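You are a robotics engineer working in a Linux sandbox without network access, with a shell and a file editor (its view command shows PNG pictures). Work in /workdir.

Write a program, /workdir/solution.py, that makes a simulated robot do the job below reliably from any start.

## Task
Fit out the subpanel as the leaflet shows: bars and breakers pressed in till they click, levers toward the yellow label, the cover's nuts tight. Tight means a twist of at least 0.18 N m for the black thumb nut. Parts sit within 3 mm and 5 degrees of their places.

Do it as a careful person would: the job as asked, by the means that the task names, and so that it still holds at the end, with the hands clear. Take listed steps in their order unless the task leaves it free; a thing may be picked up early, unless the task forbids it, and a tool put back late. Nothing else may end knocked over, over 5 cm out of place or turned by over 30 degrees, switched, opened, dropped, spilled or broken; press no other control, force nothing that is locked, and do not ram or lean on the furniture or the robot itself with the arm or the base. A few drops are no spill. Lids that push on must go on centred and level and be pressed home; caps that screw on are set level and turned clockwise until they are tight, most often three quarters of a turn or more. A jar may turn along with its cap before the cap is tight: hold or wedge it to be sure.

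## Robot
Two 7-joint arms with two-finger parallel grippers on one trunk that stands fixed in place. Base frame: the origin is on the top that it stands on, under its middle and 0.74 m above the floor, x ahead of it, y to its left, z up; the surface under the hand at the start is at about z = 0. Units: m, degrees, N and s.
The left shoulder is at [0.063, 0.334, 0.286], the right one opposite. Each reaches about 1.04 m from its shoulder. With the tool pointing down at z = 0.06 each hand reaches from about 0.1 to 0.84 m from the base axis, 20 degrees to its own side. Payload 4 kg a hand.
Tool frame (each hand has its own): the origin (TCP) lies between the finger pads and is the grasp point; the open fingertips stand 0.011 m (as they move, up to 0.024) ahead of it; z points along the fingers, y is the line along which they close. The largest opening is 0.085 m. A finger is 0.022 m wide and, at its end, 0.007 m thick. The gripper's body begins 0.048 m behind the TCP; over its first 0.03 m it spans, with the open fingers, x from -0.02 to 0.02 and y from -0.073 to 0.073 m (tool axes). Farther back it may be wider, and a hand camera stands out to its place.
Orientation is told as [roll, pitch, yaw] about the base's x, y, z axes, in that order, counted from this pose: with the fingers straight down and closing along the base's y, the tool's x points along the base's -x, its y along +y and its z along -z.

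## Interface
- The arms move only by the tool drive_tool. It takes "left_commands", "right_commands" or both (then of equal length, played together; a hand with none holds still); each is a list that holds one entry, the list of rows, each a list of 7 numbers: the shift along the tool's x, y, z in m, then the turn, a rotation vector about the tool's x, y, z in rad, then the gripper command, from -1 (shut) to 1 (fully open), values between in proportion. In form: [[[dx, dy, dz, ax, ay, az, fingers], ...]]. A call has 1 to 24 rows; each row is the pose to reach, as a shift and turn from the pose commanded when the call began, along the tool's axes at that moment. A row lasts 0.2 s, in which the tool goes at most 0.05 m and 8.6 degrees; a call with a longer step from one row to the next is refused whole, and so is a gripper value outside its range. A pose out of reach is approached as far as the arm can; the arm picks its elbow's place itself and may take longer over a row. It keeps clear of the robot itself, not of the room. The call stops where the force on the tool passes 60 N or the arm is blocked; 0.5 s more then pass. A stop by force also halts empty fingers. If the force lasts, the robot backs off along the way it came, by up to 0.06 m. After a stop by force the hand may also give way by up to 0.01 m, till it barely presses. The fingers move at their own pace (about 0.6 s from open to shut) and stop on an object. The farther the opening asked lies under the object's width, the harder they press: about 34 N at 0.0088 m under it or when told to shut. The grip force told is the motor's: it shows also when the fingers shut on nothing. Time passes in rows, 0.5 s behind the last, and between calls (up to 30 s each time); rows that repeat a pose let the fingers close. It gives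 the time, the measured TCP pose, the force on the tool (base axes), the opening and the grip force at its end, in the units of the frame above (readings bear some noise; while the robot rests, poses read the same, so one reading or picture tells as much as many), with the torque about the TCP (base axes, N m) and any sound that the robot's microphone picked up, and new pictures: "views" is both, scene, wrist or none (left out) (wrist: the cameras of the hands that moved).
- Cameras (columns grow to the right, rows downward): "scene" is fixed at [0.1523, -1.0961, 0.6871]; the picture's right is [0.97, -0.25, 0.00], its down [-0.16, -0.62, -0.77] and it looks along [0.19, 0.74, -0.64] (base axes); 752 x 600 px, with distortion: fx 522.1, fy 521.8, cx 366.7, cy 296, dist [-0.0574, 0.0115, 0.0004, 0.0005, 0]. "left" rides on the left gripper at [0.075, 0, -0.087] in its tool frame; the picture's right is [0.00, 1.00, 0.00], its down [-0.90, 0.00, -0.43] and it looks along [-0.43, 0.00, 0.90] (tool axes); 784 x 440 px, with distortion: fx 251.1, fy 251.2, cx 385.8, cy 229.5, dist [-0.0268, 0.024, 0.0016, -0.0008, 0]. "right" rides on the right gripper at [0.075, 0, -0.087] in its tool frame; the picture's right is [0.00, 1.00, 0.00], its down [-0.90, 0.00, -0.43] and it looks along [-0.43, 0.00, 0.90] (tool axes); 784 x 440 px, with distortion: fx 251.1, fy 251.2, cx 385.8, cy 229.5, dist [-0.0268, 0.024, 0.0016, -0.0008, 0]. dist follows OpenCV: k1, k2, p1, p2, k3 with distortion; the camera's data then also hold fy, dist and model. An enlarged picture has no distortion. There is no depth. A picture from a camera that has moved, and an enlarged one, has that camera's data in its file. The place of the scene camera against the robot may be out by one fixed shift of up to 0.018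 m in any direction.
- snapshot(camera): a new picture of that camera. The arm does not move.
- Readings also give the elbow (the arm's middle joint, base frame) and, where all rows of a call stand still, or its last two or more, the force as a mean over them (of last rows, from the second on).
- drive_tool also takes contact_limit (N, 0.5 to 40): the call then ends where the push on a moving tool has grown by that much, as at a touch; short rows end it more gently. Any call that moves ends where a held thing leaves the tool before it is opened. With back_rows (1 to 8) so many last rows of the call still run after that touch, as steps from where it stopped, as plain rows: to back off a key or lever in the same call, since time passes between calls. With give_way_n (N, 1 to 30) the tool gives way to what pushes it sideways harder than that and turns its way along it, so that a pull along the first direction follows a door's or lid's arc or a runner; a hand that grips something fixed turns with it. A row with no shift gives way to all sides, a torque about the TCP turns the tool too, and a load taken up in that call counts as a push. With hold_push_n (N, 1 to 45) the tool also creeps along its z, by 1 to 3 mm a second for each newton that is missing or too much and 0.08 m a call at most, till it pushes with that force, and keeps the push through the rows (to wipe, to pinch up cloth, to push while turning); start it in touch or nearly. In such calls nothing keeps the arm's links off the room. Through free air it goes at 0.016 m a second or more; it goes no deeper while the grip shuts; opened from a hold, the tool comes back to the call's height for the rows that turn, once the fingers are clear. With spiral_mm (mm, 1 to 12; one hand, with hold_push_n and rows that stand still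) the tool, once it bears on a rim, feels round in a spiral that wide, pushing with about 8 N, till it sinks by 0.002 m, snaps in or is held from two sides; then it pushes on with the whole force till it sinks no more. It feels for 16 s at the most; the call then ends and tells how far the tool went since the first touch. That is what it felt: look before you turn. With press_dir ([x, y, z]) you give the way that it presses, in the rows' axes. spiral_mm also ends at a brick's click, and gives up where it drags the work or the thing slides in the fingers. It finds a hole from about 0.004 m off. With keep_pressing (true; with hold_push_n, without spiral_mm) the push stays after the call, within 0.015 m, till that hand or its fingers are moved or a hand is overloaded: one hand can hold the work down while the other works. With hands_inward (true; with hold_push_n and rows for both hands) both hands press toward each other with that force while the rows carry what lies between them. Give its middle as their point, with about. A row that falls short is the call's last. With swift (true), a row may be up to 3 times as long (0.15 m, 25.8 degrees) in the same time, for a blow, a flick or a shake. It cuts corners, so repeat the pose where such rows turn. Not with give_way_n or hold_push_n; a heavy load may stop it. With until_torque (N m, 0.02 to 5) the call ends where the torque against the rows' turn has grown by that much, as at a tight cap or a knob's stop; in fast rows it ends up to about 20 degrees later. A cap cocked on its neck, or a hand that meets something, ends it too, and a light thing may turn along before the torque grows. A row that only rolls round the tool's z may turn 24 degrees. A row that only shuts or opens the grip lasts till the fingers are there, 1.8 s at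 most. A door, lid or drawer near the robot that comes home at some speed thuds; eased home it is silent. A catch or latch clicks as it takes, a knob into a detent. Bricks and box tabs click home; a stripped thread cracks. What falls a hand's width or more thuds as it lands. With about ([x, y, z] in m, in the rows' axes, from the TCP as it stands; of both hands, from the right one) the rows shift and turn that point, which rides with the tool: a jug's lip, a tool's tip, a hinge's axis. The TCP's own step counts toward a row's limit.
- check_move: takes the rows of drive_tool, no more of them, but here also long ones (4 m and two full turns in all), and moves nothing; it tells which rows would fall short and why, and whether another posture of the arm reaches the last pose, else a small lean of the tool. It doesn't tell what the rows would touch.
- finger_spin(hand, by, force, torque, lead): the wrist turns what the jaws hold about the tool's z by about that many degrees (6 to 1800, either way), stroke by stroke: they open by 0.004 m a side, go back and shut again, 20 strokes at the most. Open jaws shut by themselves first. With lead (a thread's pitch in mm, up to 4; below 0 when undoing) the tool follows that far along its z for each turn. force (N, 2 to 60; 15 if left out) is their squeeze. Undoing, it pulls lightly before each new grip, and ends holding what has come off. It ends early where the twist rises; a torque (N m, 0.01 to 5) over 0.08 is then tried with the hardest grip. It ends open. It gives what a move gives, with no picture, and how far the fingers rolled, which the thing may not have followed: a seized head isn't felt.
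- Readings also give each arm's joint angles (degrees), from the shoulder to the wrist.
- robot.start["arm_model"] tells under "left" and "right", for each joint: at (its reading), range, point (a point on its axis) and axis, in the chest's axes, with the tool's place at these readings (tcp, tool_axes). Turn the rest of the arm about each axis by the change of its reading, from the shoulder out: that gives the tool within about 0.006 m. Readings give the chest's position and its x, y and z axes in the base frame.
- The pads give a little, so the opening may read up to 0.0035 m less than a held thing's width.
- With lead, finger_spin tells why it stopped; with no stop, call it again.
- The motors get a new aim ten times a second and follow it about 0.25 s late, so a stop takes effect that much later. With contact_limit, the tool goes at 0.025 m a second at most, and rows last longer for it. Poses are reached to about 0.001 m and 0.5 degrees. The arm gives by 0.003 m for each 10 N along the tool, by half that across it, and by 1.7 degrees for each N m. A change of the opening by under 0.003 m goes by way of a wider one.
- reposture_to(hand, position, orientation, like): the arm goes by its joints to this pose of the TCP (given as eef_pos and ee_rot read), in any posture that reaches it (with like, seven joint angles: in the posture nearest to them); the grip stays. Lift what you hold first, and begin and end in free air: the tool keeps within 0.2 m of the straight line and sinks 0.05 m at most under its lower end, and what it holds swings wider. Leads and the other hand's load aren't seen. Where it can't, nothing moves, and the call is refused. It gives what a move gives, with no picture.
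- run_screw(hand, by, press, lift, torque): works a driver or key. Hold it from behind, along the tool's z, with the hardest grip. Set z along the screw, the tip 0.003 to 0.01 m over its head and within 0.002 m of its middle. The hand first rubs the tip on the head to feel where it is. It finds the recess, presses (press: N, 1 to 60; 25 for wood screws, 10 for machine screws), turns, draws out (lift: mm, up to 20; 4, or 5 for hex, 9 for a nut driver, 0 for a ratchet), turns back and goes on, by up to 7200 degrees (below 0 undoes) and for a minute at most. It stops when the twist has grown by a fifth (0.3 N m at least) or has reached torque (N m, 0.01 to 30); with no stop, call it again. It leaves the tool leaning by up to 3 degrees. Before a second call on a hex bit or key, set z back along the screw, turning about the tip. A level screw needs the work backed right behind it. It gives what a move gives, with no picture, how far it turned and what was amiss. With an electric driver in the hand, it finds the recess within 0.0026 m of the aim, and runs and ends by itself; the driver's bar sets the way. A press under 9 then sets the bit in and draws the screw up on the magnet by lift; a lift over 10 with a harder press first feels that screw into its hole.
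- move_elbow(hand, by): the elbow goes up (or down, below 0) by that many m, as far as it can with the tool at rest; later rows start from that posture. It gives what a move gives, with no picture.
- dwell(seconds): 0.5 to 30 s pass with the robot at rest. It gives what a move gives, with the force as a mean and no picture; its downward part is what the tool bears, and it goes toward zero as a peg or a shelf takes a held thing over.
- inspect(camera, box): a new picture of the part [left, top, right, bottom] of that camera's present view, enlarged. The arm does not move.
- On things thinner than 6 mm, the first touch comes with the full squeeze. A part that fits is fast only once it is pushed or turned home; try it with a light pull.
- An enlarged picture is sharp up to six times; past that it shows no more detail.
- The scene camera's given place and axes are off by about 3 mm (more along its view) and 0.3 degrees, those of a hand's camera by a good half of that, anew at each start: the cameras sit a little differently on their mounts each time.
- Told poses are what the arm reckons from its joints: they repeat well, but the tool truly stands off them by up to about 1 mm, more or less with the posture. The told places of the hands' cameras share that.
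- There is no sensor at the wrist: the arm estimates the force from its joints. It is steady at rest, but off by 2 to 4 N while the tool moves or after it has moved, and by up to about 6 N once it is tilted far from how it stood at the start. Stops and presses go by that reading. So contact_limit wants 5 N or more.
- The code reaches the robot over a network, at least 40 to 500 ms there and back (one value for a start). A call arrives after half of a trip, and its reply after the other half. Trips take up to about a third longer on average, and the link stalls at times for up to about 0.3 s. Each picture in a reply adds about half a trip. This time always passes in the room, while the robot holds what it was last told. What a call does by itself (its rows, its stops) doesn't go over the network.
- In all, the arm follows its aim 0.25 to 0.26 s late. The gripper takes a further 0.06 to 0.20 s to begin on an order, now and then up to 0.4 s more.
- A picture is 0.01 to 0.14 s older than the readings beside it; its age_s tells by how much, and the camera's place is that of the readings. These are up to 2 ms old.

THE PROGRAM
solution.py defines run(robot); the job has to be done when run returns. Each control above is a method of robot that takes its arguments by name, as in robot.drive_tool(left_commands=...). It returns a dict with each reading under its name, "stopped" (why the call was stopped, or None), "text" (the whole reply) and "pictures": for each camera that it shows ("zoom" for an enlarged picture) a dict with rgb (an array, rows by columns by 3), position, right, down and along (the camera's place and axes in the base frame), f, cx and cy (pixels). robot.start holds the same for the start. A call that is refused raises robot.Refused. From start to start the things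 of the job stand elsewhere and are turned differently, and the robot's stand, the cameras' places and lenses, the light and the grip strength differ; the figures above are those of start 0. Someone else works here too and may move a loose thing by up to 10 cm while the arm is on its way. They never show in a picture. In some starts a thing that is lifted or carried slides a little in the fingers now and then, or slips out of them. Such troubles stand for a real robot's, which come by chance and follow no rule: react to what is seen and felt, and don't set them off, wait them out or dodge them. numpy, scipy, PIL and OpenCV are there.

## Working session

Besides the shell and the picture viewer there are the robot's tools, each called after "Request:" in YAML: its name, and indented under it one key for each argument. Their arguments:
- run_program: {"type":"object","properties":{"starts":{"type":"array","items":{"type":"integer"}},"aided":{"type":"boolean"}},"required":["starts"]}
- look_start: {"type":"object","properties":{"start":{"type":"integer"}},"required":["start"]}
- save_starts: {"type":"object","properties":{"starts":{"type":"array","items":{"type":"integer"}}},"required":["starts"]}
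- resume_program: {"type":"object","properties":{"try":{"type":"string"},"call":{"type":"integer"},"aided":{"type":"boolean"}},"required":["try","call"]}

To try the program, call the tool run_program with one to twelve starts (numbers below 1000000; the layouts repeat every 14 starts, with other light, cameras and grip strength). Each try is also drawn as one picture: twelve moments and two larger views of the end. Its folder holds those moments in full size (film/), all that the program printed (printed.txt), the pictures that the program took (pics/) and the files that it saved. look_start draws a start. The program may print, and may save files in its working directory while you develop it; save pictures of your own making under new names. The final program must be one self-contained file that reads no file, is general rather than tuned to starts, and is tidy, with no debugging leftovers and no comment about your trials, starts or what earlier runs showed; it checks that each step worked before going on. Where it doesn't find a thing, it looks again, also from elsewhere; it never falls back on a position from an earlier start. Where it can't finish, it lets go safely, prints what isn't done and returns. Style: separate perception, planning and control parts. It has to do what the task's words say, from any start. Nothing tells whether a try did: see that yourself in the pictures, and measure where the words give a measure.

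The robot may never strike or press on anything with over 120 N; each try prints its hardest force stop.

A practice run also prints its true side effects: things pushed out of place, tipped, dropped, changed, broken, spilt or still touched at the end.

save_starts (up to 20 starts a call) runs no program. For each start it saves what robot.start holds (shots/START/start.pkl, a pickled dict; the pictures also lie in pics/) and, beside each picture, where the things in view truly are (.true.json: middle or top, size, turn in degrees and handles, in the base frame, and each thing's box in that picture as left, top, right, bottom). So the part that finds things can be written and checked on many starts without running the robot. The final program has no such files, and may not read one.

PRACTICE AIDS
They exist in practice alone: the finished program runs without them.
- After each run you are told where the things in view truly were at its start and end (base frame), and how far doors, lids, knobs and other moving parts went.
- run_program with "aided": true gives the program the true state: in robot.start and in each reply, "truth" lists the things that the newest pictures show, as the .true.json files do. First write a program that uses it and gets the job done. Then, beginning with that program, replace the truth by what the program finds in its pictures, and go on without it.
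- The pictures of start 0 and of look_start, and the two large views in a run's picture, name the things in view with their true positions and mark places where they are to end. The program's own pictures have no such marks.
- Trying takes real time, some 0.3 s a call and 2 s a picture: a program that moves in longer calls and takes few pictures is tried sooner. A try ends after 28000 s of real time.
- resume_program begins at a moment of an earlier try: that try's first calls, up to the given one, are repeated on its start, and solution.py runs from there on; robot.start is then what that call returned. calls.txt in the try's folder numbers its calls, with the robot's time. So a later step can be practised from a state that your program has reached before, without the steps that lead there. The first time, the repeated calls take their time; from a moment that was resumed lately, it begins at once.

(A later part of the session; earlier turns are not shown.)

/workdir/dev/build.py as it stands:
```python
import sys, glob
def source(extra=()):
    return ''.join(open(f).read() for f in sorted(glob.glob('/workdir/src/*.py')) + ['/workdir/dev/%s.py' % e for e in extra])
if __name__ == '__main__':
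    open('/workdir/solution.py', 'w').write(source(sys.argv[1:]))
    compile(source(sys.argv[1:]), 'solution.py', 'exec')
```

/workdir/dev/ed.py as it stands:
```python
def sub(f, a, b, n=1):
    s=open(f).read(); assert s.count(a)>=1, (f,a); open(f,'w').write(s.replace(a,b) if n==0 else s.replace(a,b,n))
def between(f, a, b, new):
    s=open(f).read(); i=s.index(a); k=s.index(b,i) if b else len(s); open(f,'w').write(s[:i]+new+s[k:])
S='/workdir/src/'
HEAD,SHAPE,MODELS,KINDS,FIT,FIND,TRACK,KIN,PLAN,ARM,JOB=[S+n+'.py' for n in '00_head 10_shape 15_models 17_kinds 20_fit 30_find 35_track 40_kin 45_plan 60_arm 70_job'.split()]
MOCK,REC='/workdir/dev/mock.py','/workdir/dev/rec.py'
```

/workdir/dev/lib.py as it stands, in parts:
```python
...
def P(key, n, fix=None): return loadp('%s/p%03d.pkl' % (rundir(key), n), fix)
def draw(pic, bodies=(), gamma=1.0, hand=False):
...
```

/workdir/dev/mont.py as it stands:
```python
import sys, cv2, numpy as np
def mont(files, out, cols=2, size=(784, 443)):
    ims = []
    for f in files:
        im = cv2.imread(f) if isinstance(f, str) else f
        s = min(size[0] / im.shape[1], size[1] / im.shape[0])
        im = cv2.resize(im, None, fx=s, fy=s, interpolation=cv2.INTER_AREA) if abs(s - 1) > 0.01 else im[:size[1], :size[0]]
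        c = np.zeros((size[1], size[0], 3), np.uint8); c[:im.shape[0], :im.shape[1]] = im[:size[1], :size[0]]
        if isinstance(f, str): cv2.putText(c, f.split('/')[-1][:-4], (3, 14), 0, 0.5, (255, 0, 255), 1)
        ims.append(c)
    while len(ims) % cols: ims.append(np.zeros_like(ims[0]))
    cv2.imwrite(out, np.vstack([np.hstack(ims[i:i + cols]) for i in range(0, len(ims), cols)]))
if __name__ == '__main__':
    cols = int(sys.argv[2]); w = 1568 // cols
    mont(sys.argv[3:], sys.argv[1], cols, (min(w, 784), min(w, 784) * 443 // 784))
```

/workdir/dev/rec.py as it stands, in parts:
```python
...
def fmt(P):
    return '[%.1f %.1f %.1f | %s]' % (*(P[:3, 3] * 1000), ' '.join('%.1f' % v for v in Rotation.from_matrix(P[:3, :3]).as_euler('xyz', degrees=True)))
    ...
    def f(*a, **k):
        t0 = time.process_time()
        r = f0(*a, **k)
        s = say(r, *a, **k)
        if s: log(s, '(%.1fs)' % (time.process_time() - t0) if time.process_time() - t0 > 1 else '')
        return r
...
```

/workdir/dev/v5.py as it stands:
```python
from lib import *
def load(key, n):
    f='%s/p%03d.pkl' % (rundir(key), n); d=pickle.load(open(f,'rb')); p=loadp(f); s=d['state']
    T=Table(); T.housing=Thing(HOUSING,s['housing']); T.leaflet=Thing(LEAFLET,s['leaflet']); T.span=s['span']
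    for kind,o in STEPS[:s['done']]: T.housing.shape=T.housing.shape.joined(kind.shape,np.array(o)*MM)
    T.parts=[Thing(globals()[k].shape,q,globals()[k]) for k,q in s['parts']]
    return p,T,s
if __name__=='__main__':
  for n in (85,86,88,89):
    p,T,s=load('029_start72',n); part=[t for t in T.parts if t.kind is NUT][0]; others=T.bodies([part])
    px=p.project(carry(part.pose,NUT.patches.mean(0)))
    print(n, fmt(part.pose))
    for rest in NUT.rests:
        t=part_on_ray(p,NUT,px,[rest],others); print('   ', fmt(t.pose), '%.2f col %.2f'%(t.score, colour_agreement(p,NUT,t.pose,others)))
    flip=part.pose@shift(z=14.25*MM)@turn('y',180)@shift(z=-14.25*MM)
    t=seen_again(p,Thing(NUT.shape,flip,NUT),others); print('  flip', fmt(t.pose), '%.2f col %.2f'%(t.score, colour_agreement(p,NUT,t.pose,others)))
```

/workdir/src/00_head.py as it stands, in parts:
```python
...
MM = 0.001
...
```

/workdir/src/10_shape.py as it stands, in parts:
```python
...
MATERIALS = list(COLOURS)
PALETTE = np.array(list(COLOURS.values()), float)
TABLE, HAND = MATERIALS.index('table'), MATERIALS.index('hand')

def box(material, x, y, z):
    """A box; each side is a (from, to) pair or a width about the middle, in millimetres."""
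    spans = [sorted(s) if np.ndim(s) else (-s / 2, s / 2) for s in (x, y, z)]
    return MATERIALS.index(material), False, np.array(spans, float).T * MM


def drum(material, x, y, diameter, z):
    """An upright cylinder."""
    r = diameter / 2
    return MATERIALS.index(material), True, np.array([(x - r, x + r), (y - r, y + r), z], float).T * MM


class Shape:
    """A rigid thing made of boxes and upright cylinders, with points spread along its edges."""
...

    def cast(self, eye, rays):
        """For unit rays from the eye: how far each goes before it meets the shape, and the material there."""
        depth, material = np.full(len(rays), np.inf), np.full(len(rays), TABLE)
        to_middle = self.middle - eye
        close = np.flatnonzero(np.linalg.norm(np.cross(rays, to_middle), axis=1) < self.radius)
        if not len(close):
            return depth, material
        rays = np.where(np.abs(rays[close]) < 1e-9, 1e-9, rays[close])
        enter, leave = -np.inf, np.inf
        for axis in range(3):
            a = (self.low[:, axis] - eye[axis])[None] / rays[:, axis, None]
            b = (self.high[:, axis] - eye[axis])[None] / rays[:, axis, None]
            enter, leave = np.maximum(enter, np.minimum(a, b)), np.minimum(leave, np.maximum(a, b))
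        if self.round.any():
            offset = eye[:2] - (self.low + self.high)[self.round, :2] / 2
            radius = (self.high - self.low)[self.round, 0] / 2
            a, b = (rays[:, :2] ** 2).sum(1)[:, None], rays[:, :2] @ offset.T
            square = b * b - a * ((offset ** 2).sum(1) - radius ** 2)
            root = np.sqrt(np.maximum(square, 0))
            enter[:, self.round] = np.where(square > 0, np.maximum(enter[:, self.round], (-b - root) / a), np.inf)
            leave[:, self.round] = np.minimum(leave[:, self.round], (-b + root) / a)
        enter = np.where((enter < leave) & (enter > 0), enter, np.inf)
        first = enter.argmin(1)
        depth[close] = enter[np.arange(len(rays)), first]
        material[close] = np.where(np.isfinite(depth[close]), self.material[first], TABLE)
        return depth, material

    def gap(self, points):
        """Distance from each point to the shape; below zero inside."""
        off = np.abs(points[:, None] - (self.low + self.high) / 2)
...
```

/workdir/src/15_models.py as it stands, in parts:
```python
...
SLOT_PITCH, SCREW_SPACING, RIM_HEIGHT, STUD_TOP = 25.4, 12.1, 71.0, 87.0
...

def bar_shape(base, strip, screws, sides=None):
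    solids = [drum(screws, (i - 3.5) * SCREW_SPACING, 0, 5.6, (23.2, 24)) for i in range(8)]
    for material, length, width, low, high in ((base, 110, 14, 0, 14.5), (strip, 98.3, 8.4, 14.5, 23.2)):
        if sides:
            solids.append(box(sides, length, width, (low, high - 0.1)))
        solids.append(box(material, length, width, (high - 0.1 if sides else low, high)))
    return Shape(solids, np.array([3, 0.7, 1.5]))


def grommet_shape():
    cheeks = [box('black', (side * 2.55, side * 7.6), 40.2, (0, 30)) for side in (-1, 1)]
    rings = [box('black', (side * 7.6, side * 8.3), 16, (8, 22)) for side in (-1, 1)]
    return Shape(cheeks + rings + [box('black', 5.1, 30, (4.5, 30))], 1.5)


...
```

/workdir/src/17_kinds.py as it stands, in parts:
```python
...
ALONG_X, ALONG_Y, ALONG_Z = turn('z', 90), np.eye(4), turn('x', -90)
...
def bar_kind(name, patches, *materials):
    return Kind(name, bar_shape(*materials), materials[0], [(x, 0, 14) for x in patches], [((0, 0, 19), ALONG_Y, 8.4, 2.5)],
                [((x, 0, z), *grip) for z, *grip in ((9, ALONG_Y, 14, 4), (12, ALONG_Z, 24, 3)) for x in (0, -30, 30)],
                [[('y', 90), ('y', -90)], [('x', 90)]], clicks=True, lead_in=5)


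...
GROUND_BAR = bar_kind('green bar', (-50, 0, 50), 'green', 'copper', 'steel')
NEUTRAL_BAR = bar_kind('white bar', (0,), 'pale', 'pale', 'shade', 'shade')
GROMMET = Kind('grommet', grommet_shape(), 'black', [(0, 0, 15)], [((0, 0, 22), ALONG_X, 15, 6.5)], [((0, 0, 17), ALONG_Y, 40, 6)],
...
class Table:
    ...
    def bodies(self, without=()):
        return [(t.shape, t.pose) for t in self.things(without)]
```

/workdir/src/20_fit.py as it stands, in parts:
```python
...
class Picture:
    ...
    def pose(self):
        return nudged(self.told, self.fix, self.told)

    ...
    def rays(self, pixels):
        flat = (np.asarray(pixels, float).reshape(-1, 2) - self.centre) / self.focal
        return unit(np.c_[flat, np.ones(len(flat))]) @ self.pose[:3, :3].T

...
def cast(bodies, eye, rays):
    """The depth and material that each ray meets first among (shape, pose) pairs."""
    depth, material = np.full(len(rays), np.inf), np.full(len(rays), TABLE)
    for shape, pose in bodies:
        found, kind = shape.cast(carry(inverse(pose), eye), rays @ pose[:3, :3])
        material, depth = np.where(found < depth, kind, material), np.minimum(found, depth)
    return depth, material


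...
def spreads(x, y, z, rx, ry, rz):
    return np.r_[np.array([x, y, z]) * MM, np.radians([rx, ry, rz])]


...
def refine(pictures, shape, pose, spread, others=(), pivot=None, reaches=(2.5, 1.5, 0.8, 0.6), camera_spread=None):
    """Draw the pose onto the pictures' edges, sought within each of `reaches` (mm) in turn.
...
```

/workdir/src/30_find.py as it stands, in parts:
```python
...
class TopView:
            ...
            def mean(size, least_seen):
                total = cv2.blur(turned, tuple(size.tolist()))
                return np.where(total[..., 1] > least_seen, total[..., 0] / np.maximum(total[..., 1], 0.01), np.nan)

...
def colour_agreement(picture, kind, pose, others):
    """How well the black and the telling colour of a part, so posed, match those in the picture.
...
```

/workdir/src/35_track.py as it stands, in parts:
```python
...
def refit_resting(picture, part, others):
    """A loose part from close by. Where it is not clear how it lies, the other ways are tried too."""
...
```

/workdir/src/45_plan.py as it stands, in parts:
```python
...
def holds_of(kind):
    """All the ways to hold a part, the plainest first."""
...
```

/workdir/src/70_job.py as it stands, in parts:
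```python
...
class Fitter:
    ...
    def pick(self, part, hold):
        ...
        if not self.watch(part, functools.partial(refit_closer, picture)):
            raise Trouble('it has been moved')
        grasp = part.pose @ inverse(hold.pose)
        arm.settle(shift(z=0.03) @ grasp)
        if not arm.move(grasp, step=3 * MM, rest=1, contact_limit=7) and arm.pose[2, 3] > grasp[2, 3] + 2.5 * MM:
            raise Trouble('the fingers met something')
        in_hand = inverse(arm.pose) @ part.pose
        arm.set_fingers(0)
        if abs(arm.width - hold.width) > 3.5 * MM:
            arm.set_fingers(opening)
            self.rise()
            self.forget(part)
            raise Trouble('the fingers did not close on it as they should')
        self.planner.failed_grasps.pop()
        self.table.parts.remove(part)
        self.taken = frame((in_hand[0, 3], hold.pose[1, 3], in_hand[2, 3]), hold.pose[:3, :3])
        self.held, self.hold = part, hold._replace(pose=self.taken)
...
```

```bash
cd /workdir/runs; sed -n 80,92p 031_start14/calls.txt | cut -c1-250; cd ../dev; cat > v21.py <<'E'
from lib import *
ims = []
for key, ns in (('031_start14', (15, 19, 20)), ('031_start21', (12, 13, 14, 15, 19, 20, 21, 22, 23))):
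    for n in ns: ims.append(draw(P(key, n)))
rows = [np.hstack([cv2.resize(i, (588, 330), interpolation=cv2.INTER_AREA) for i in ims[k:k+3]]) for k in range(0, 12, 3)]
cv2.imwrite('/tmp/a.png', np.vstack(rows))
E
python3 v21.py; grep -h "picked" ../runs/029*/printed.txt ../runs/030*/printed.txt | awk '{print $6, $5}' | sort | uniq -c | awk '{printf "%s%s x%s; ", $2, $3, $1}'
```

```text
80 223.7 s drive_tool
81 229.0 s drive_tool
82 229.2 s inspect
83 230.8 s drive_tool
84 231.9 s drive_tool
85 233.0 s drive_tool
86 236.3 s drive_tool
87 241.9 s drive_tool
88 244.6 s drive_tool
89 248.7 s reposture_to
90 250.2 s drive_tool
91 250.4 s inspect
92 270.8 s reposture_to
(11.0)11.9 x5; (11.0)12.0 x6; (11.0)12.1 x2; (11.0)12.2 x2; (15.0)15.1 x13; (15.0)15.2 x23; (15.0)15.4 x5; (24.5)24.3 x1; (24.5)24.4 x2; (24.5)24.6 x1; (24.5)25.0 x2; (26.0)25.6 x1; (26.0)25.9 x5; (26.0)26.0 x2; (26.0)26.1 x3; (26.0)26.4 x3; (26.0)26.5 x5; (26.0)26.7 x5; (26.0)26.8 x10; (26.0)26.9 x9; (26.0)27.6 x1; (49.8)49.9 x50; (49.8)50.0 x49; (49.8)50.1 x7; (75.0)74.7 x2; (75.0)74.8 x1; (75.0)74.9 x4; (75.0)75.1 x1; (75.0)75.2 x1; (8.4)8.7 x6; (8.4)8.8 x12; (8.4)8.9 x8; (8.4)9.0 x7; (8.4)9.3 x1; 
```

View /tmp/a.png

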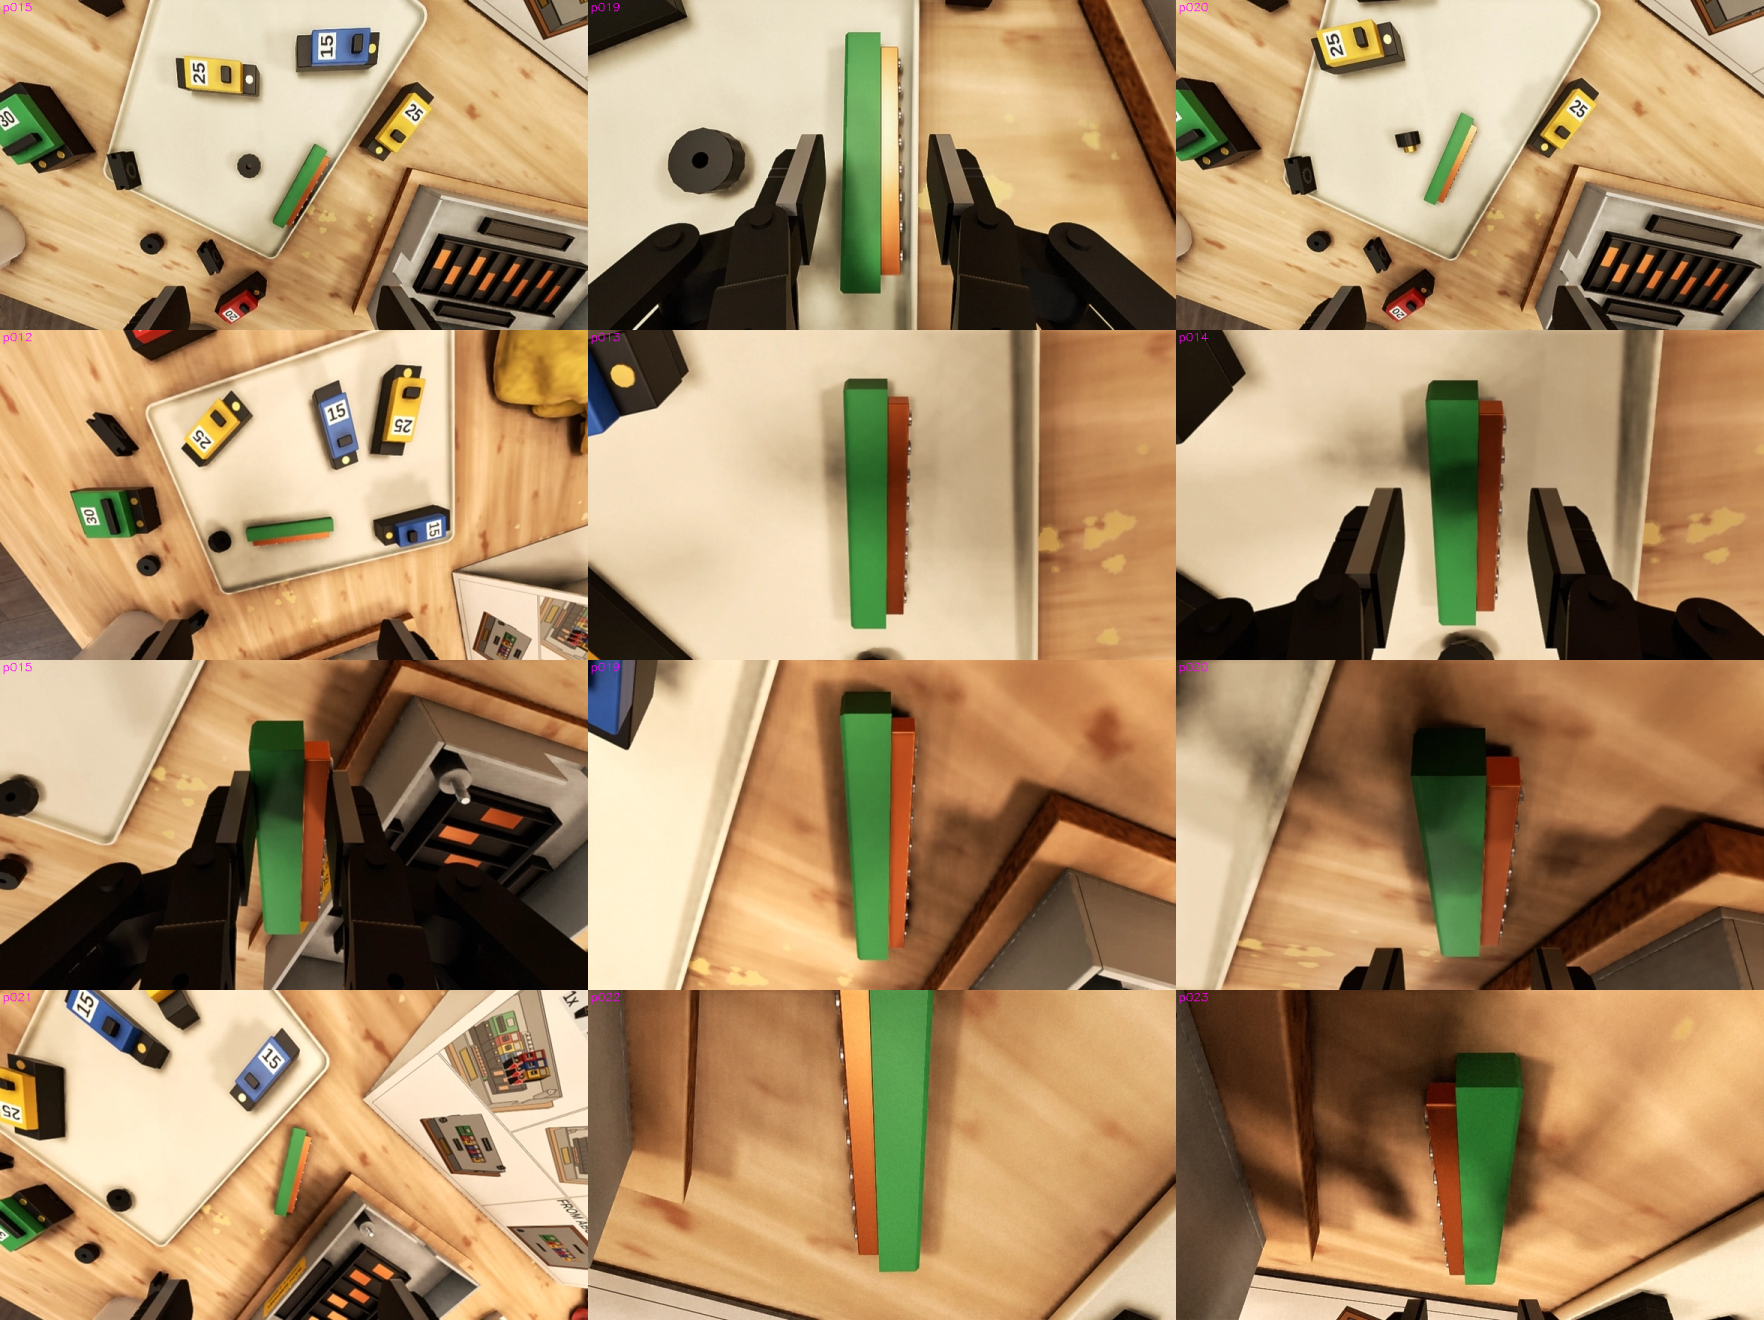

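```bash
cd /workdir/dev; python3 - <<'E'
from ed import *
sub(SHAPE, '''    def cast(self, eye, rays):
        """For unit rays from the eye: how far each goes before it meets the shape, and the material there."""''',
'''    def cast(self, eye, rays, up):
        """For unit rays from the eye: how far each goes before it meets the shape, and the material there.

        Pale things look pale only on the faces that are turned up.
        """''')
sub(SHAPE, '''        material[close] = np.where(np.isfinite(depth[close]), self.material[first], TABLE)
''', '''        material[close] = np.where(np.isfinite(depth[close]), self.material[first], TABLE)
        if (pale := material[close] == PALE).any():
            lit = self.gap(eye + rays[pale] * depth[close[pale], None] + 0.1 * MM * up) > 0.05 * MM
            material[close[pale]] = np.where(lit, PALE, SHADE)
''')
sub(SHAPE, "TABLE, HAND = MATERIALS.index('table'), MATERIALS.index('hand')", "TABLE, HAND, PALE, SHADE = (MATERIALS.index(name) for name in ('table', 'hand', 'pale', 'shade'))")
between(MODELS, "def bar_shape(", "def grommet_shape", '''def bar_shape(base, strip, screws):
    solids = [drum(screws, (i - 3.5) * SCREW_SPACING, 0, 5.6, (23.2, 24)) for i in range(8)]
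    return Shape(solids + [box(base, 110, 14, (0, 14.5)), box(strip, 98.3, 8.4, (14.5, 23.2))], np.array([3, 0.7, 1.5]))


''')
sub(KINDS, "'pale', 'pale', 'shade', 'shade')", "'pale', 'pale', 'shade')")
sub(FIT, "rays @ pose[:3, :3])\n", "rays @ pose[:3, :3], pose[2, :3])\n")
E
grep -n "\.cast(" ../src/*.py; sed -n '/^def bar_shape/,/^def grommet_shape/p' ../src/15_models.py
cat > v22.py <<'E'
from v5 import *
ims = []
for key, n, kind in (('031_start3', 13, GROUND_BAR), ('031_start21', 19, GROUND_BAR), ('031_start21', 20, GROUND_BAR), ('031_start3', 30, NEUTRAL_BAR), ('031_start3', 31, NEUTRAL_BAR), ('031_start14', 41, NEUTRAL_BAR)):
    p, T, s = load(key, n); part = [t for t in T.parts if t.kind is kind][0]; others = T.bodies([part])
    r = refit_resting(p, part, others); print(key, n, fmt(r.pose), '%.2f' % r.score, 'col %.2f' % colour_agreement(p, kind, r.pose, others))
    ims.append(draw(p, [(kind.shape, r.pose)]))
mont(ims, '/tmp/a.png', 2)
E
python3 -W ignore v22.py
```

```text
../src/20_fit.py:86:        found, kind = shape.cast(carry(inverse(pose), eye), rays @ pose[:3, :3], pose[2, :3])
def bar_shape(base, strip, screws):
    solids = [drum(screws, (i - 3.5) * SCREW_SPACING, 0, 5.6, (23.2, 24)) for i in range(8)]
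    return Shape(solids + [box(base, 110, 14, (0, 14.5)), box(strip, 98.3, 8.4, (14.5, 23.2))], np.array([3, 0.7, 1.5]))


def grommet_shape():
031_start3 13 [220.4 764.0 6.5 | 90.01 0.03 93.01] 0.74 col 0.99
031_start21 19 [412.7 320.4 5.5 | 90.00 -0.03 30.61] 0.70 col 0.99
031_start21 20 [414.4 322.1 7.3 | 90.00 -0.04 30.19] 0.68 col 0.98
031_start3 30 [216.9 57.8 6.1 | 90.00 -0.02 -41.67] 0.64 col 0.99
031_start3 31 [217.4 56.8 9.5 | 90.00 0.00 -41.65] 0.71 col 0.99
031_start14 41 [372.4 -650.9 9.8 | 90.00 0.00 -3.47] 0.64 col 0.97
```

View /tmp/a.png

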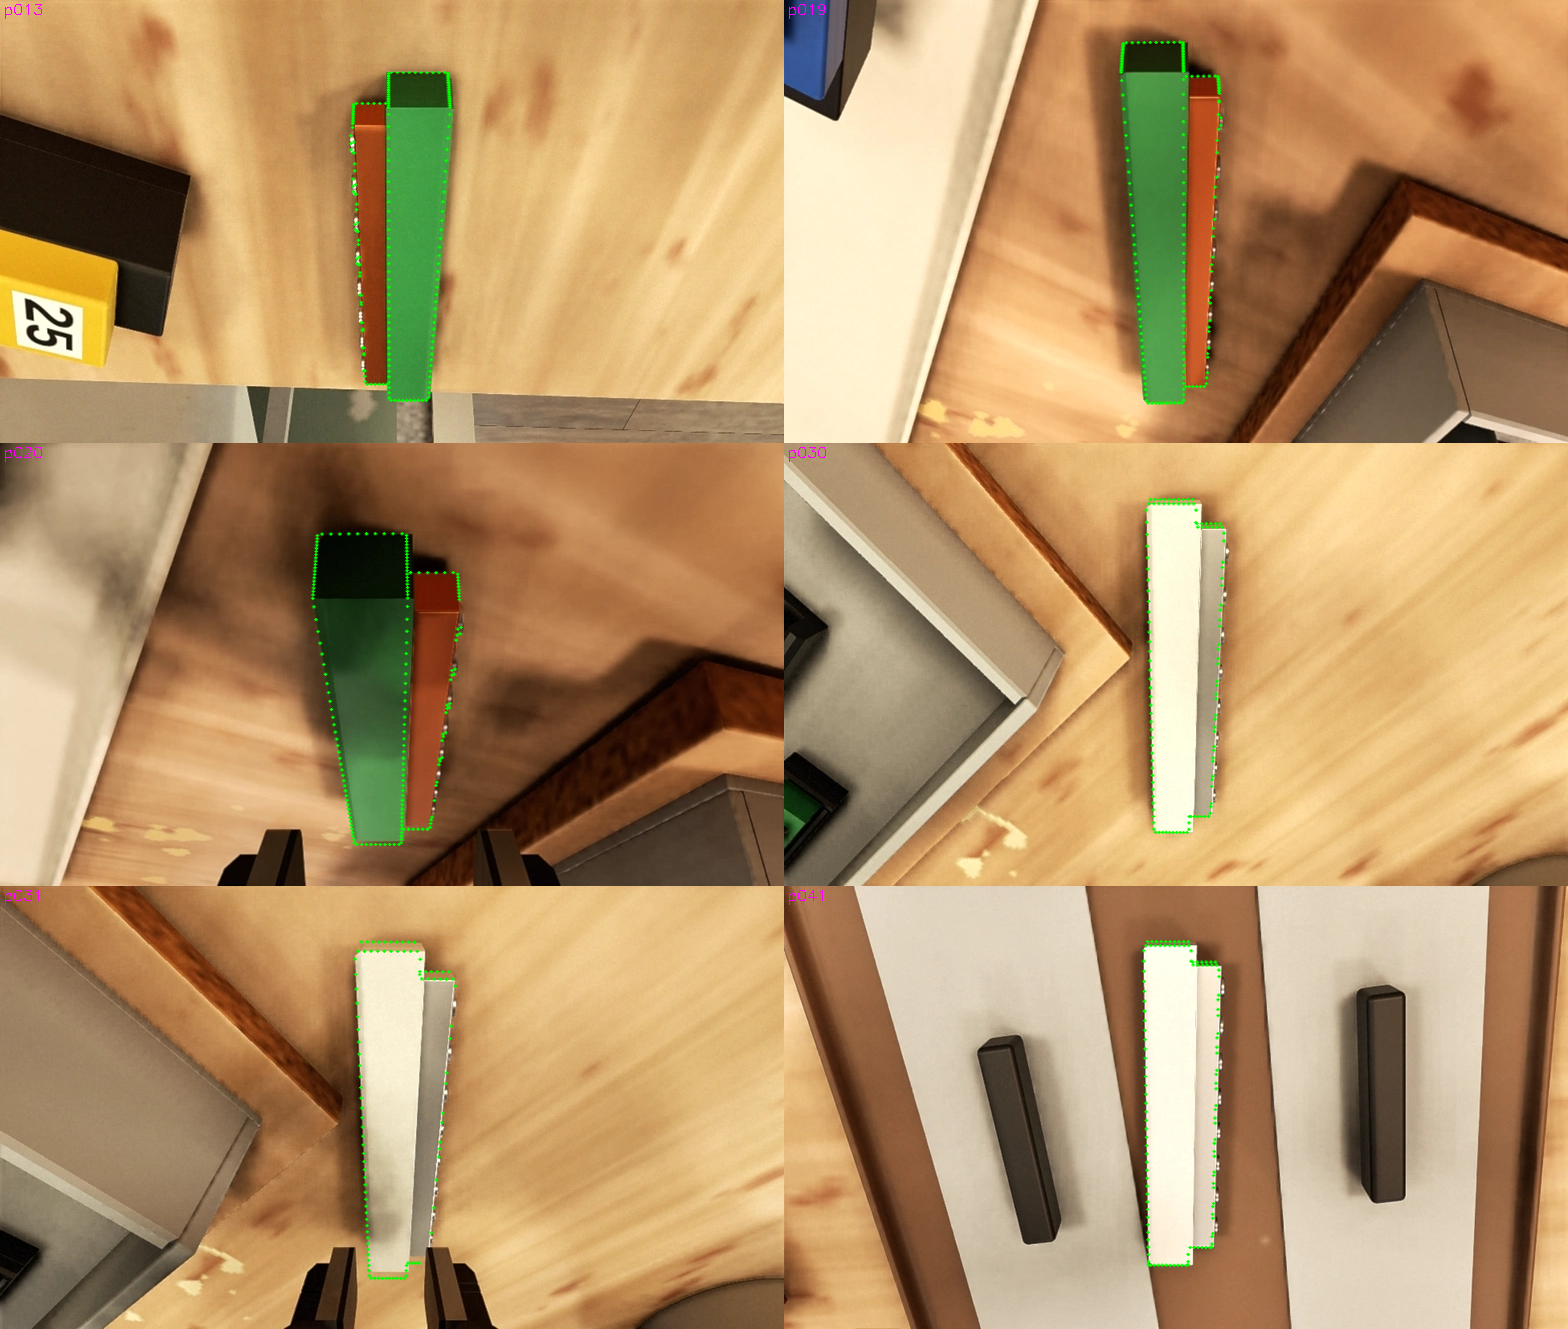

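```bash
cd /workdir/dev; cat > v23.py <<'E'
from v5 import *
import re
cases = [('031_start3', 13, GROUND_BAR), ('031_start3', 14, GROUND_BAR),('031_start21', 13, GROUND_BAR), ('031_start21', 19, GROUND_BAR), ('031_start21', 20, GROUND_BAR), ('031_start21', 23, GROUND_BAR),('031_start14', 16, GROUND_BAR), ('031_start3', 30, NEUTRAL_BAR), ('031_start3', 31, NEUTRAL_BAR), ('031_start14', 41, NEUTRAL_BAR),
 ('031_start3', 10, GROUND_BAR), ('031_start3', 11, GROUND_BAR), ('031_start21', 11, GROUND_BAR),('031_start14', 14, GROUND_BAR), ('031_start3', 27, NEUTRAL_BAR), ('031_start3', 28, NEUTRAL_BAR), ('031_start14', 33, NEUTRAL_BAR), ('031_start21', 34, NEUTRAL_BAR)]
data = []
for key, n, kind in cases:
    p, T, s = load(key, n); part = [t for t in T.parts if t.kind is kind][0]; others = T.bodies([part])
    data.append((p, kind, refit_resting(p, part, others).pose, others))
def shape(kind, h1, h2, h3, d=5.6):
    base, strip, screws = ('green', 'copper', 'steel') if kind is GROUND_BAR else ('pale', 'pale', 'shade')
    solids = [drum(screws, (i - 3.5) * SCREW_SPACING, 0, d, (h2, h3)) for i in range(8)]
    return Shape(solids + [box(base, 110, 14, (0, h1)), box(strip, 98.3, 8.4, (h1, h2))], np.array([3, 0.7, 1.5]))
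for h in [(14.5, 23.2, 24), (15.2, 23.2, 24), (16, 23.2, 24), (16, 23.6, 24.4), (16, 24, 24.8), (16, 24, 25.2), (16.5, 24, 24.8), (15.5, 24, 24.8), (16, 24.4, 25.2)]:
    fits = [refine([p], shape(k, *h), pose, spreads(3, 3, 3, 0.1, 0.1, 3), o) for p, k, pose, o in data]
    sc = np.array([f.score for f in fits])
    print(h, 'side %.3f up %.3f' % (sc[:10].mean(), sc[10:].mean()), sc.round(2), np.array([f.pose[2, 3] for f in fits]).round(4) * 1000)
E
python3 -W ignore v23.py
```

```text
(14.5, 23.2, 24) side 0.573 up 0.864 [0.59 0.71 0.53 0.6  0.56 0.63 0.5  0.5  0.59 0.52 0.9  0.89 0.91 0.9
 0.86 0.78 0.81 0.86] [ 6.5  7.6  9.4  5.5  7.4  6.4 10.   6.   5.9  9.8 -1.1 -0.2  3.8  3.7
  0.5  0.4  3.9 -0.4]
(15.2, 23.2, 24) side 0.669 up 0.871 [0.76 0.81 0.72 0.7  0.74 0.72 0.58 0.51 0.62 0.53 0.9  0.89 0.94 0.94
 0.86 0.79 0.82 0.83] [ 6.6  7.6  9.6  5.3  7.6  6.7  9.9  6.   5.9  9.8 -0.9 -0.3  3.4  3.2
 -0.2 -0.   4.1 -0.2]
(16, 23.2, 24) side 0.732 up 0.856 [0.84 0.89 0.76 0.79 0.73 0.77 0.75 0.56 0.66 0.57 0.9  0.89 0.94 0.94
 0.86 0.7  0.79 0.83] [ 6.7  7.4  9.5  5.4  6.2  6.4 10.2  6.1  6.   9.8 -1.6 -0.5  3.4  3.2
 -1.  -1.   3.8 -0.9]
(16, 23.6, 24.4) side 0.809 up 0.867 [0.88 0.92 0.84 0.83 0.79 0.78 0.81 0.73 0.78 0.73 0.9  0.89 0.94 0.94
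 0.86 0.77 0.81 0.83] [ 6.7  7.1  9.6  5.4  6.1  6.4 10.2  6.1  6.1  9.9 -1.7 -1.   2.9  2.7
 -0.9 -0.6  3.6 -0.8]
(16, 24, 24.8) side 0.808 up 0.869 [0.9  0.88 0.81 0.82 0.77 0.77 0.84 0.75 0.78 0.75 0.9  0.89 0.91 0.94
 0.86 0.79 0.83 0.83] [ 6.3  7.   9.1  5.2  5.   6.2 10.2  6.   5.9  9.7 -1.8 -1.2  2.5  2.3
 -1.  -0.8  3.3 -1. ]
(16, 24, 25.2) side 0.782 up 0.859 [0.86 0.87 0.76 0.78 0.76 0.77 0.81 0.77 0.76 0.68 0.9  0.89 0.89 0.94
 0.86 0.78 0.8  0.82] [ 6.2  6.7  9.   5.2  4.9  6.1 10.2  6.1  6.   9.8 -1.9 -1.6  2.2  2.2
 -0.9 -1.   2.7 -1.3]
(16.5, 24, 24.8) side 0.787 up 0.867 [0.84 0.88 0.85 0.75 0.64 0.8  0.82 0.75 0.78 0.75 0.9  0.89 0.94 0.94
 0.86 0.77 0.81 0.83] [ 6.3  6.4  9.1  5.1  4.8  5.6  9.9  6.1  5.9  9.7 -2.2 -1.5  2.4  2.2
 -1.3 -1.1  3.2 -1.4]
(15.5, 24, 24.8) side 0.744 up 0.869 [0.81 0.79 0.78 0.76 0.72 0.7  0.7  0.72 0.75 0.71 0.9  0.89 0.91 0.92
 0.86 0.79 0.82 0.87] [ 6.4  7.5  9.1  5.3  6.6  6.  10.   6.1  5.9  9.7 -1.8 -1.1  2.7  2.7
 -0.5 -0.5  3.2 -1.2]
(16, 24.4, 25.2) side 0.772 up 0.870 [0.81 0.75 0.79 0.77 0.77 0.73 0.83 0.75 0.77 0.76 0.9  0.89 0.9  0.94
 0.86 0.78 0.82 0.86] [ 6.2  7.2  8.3  5.2  4.5  6.3 10.1  5.8  5.8  9.6 -2.1 -1.6  2.2  2.2
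 -1.  -0.9  2.8 -1.5]
```

```bash
cd /workdir/dev; python3 - <<'E'
from ed import *
between(MODELS, "def bar_shape(", "def grommet_shape", '''def bar_shape(base, strip, screws):
    solids = [drum(screws, (i - 3.5) * SCREW_SPACING, 0, 5.6, (23.6, 24.4)) for i in range(8)]
    return Shape(solids + [box(base, 110, 14, (0, 16)), box(strip, 98.3, 8.4, (16, 23.6))], np.array([3, 0.7, 1.5]))


''')
sub(KINDS, "[((0, 0, 19), ALONG_Y, 8.4, 2.5)]", "[((0, 0, 19.6), ALONG_Y, 8.4, 2.5)]")
sub(JOB, "if abs(arm.width - hold.width) > 3.5 * MM:", "if not -3.5 * MM < arm.width - hold.width < 2 * MM:")
E
cat > v24.py <<'E'
from v5 import *
print([(h.lean, round(h.cost,1), round(h.width/MM)) for h in holds_of(GROUND_BAR) if h.fits])
for d in sorted(glob.glob('/workdir/runs/029*') + glob.glob('/workdir/runs/030*')):
    key = d.split('/')[-1]; out = {}
    for n in range(1, 10):
        p, T, s = load(key, n)
        if n < 7: continue
        p6, T, s = load(key, 13)
        px = np.stack(np.meshgrid(np.arange(2, 782, 3), np.arange(2, p.size[1] - 2, 3)), -1).reshape(-1, 2)
        m = cast([*T.bodies(), *p.hand], p.eye, p.rays(px))[1]
        bright = p.smooth.max(2) / np.percentile(p.smooth.max(2), 80); blue = p.smooth[..., 2] / np.percentile(p.smooth.max(2), 80)
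        for name in ('pale', 'grey', 'rim', 'plate', 'table'):
            sel = px[m == MATERIALS.index(name)]
            if len(sel) > 12: out.setdefault(name, []).append(np.percentile(blue[sel[:, 1], sel[:, 0]], [50, 85]))
    print(key, ' '.join('%s %s' % (k, np.mean(v, 0).round(2)) for k, v in out.items()))
E
python3 -W ignore v24.py
```

```text
[(np.float64(0.0), np.float64(0.0), 8), (np.float64(0.0), np.float64(0.0), 8), (np.float64(7.5), np.float64(4.0), 8), (np.float64(7.5), np.float64(4.0), 8), (np.float64(7.5), np.float64(4.0), 8), (np.float64(7.5), np.float64(4.0), 8), (np.float64(22.5), np.float64(9.5), 8), (np.float64(22.5), np.float64(9.5), 8), (np.float64(22.5), np.float64(9.5), 8), (np.float64(22.5), np.float64(9.5), 8)]
029_start71 grey [0.32 0.58] rim [0.69 0.81] table [0.49 0.59] plate [0.67 0.7 ]
029_start72 pale [0.67 0.96] grey [0.32 0.59] rim [0.72 0.81] table [0.51 0.63] plate [0.78 0.79]
029_start74 pale [0.74 0.92] grey [0.3  0.56] rim [0.58 0.78] plate [0.69 0.8 ] table [0.52 0.65]
029_start75 grey [0.41 0.7 ] rim [0.55 0.84] table [0.6  0.75] pale [0.81 0.97]
029_start76 pale [0.56 0.74] grey [0.31 0.52] rim [0.46 0.7 ] table [0.47 0.58]
029_start77 pale [0.6 0.8] grey [0.36 0.64] rim [0.77 0.89] table [0.56 0.72] plate [0.74 0.79]
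029_start78 pale [0.69 0.82] grey [0.36 0.65] rim [0.66 0.81] table [0.54 0.67] plate [0.78 0.82]
030_start73 grey [0.39 0.67] rim [0.65 0.86] plate [0.87 0.88] table [0.53 0.72] pale [0.53 0.81]
030_start79 pale [0.55 0.75] grey [0.37 0.67] rim [0.75 0.87] plate [0.86 0.88] table [0.56 0.82]
030_start80 grey [0.38 0.58] rim [0.73 0.82] plate [0.75 0.78] table [0.5  0.61] pale [0.68 0.74]
030_start81 grey [0.43 0.65] rim [0.72 0.85] table [0.58 0.69] pale [0.58 0.69] plate [0.81 0.83]
030_start82 pale [0.6  0.98] grey [0.36 0.55] rim [0.66 0.79] table [0.49 0.63] plate [0.74 0.78]
030_start83 grey [0.42 0.64] rim [0.79 0.87] plate [0.82 0.84] table [0.56 0.67]
030_start84 grey [0.41 0.63] rim [0.75 0.83] plate [0.79 0.8 ] table [0.56 0.65]
030_start86 pale [0.65 0.94] grey [0.33 0.55] rim [0.69 0.79] table [0.49 0.62] plate [0.76 0.77]
```

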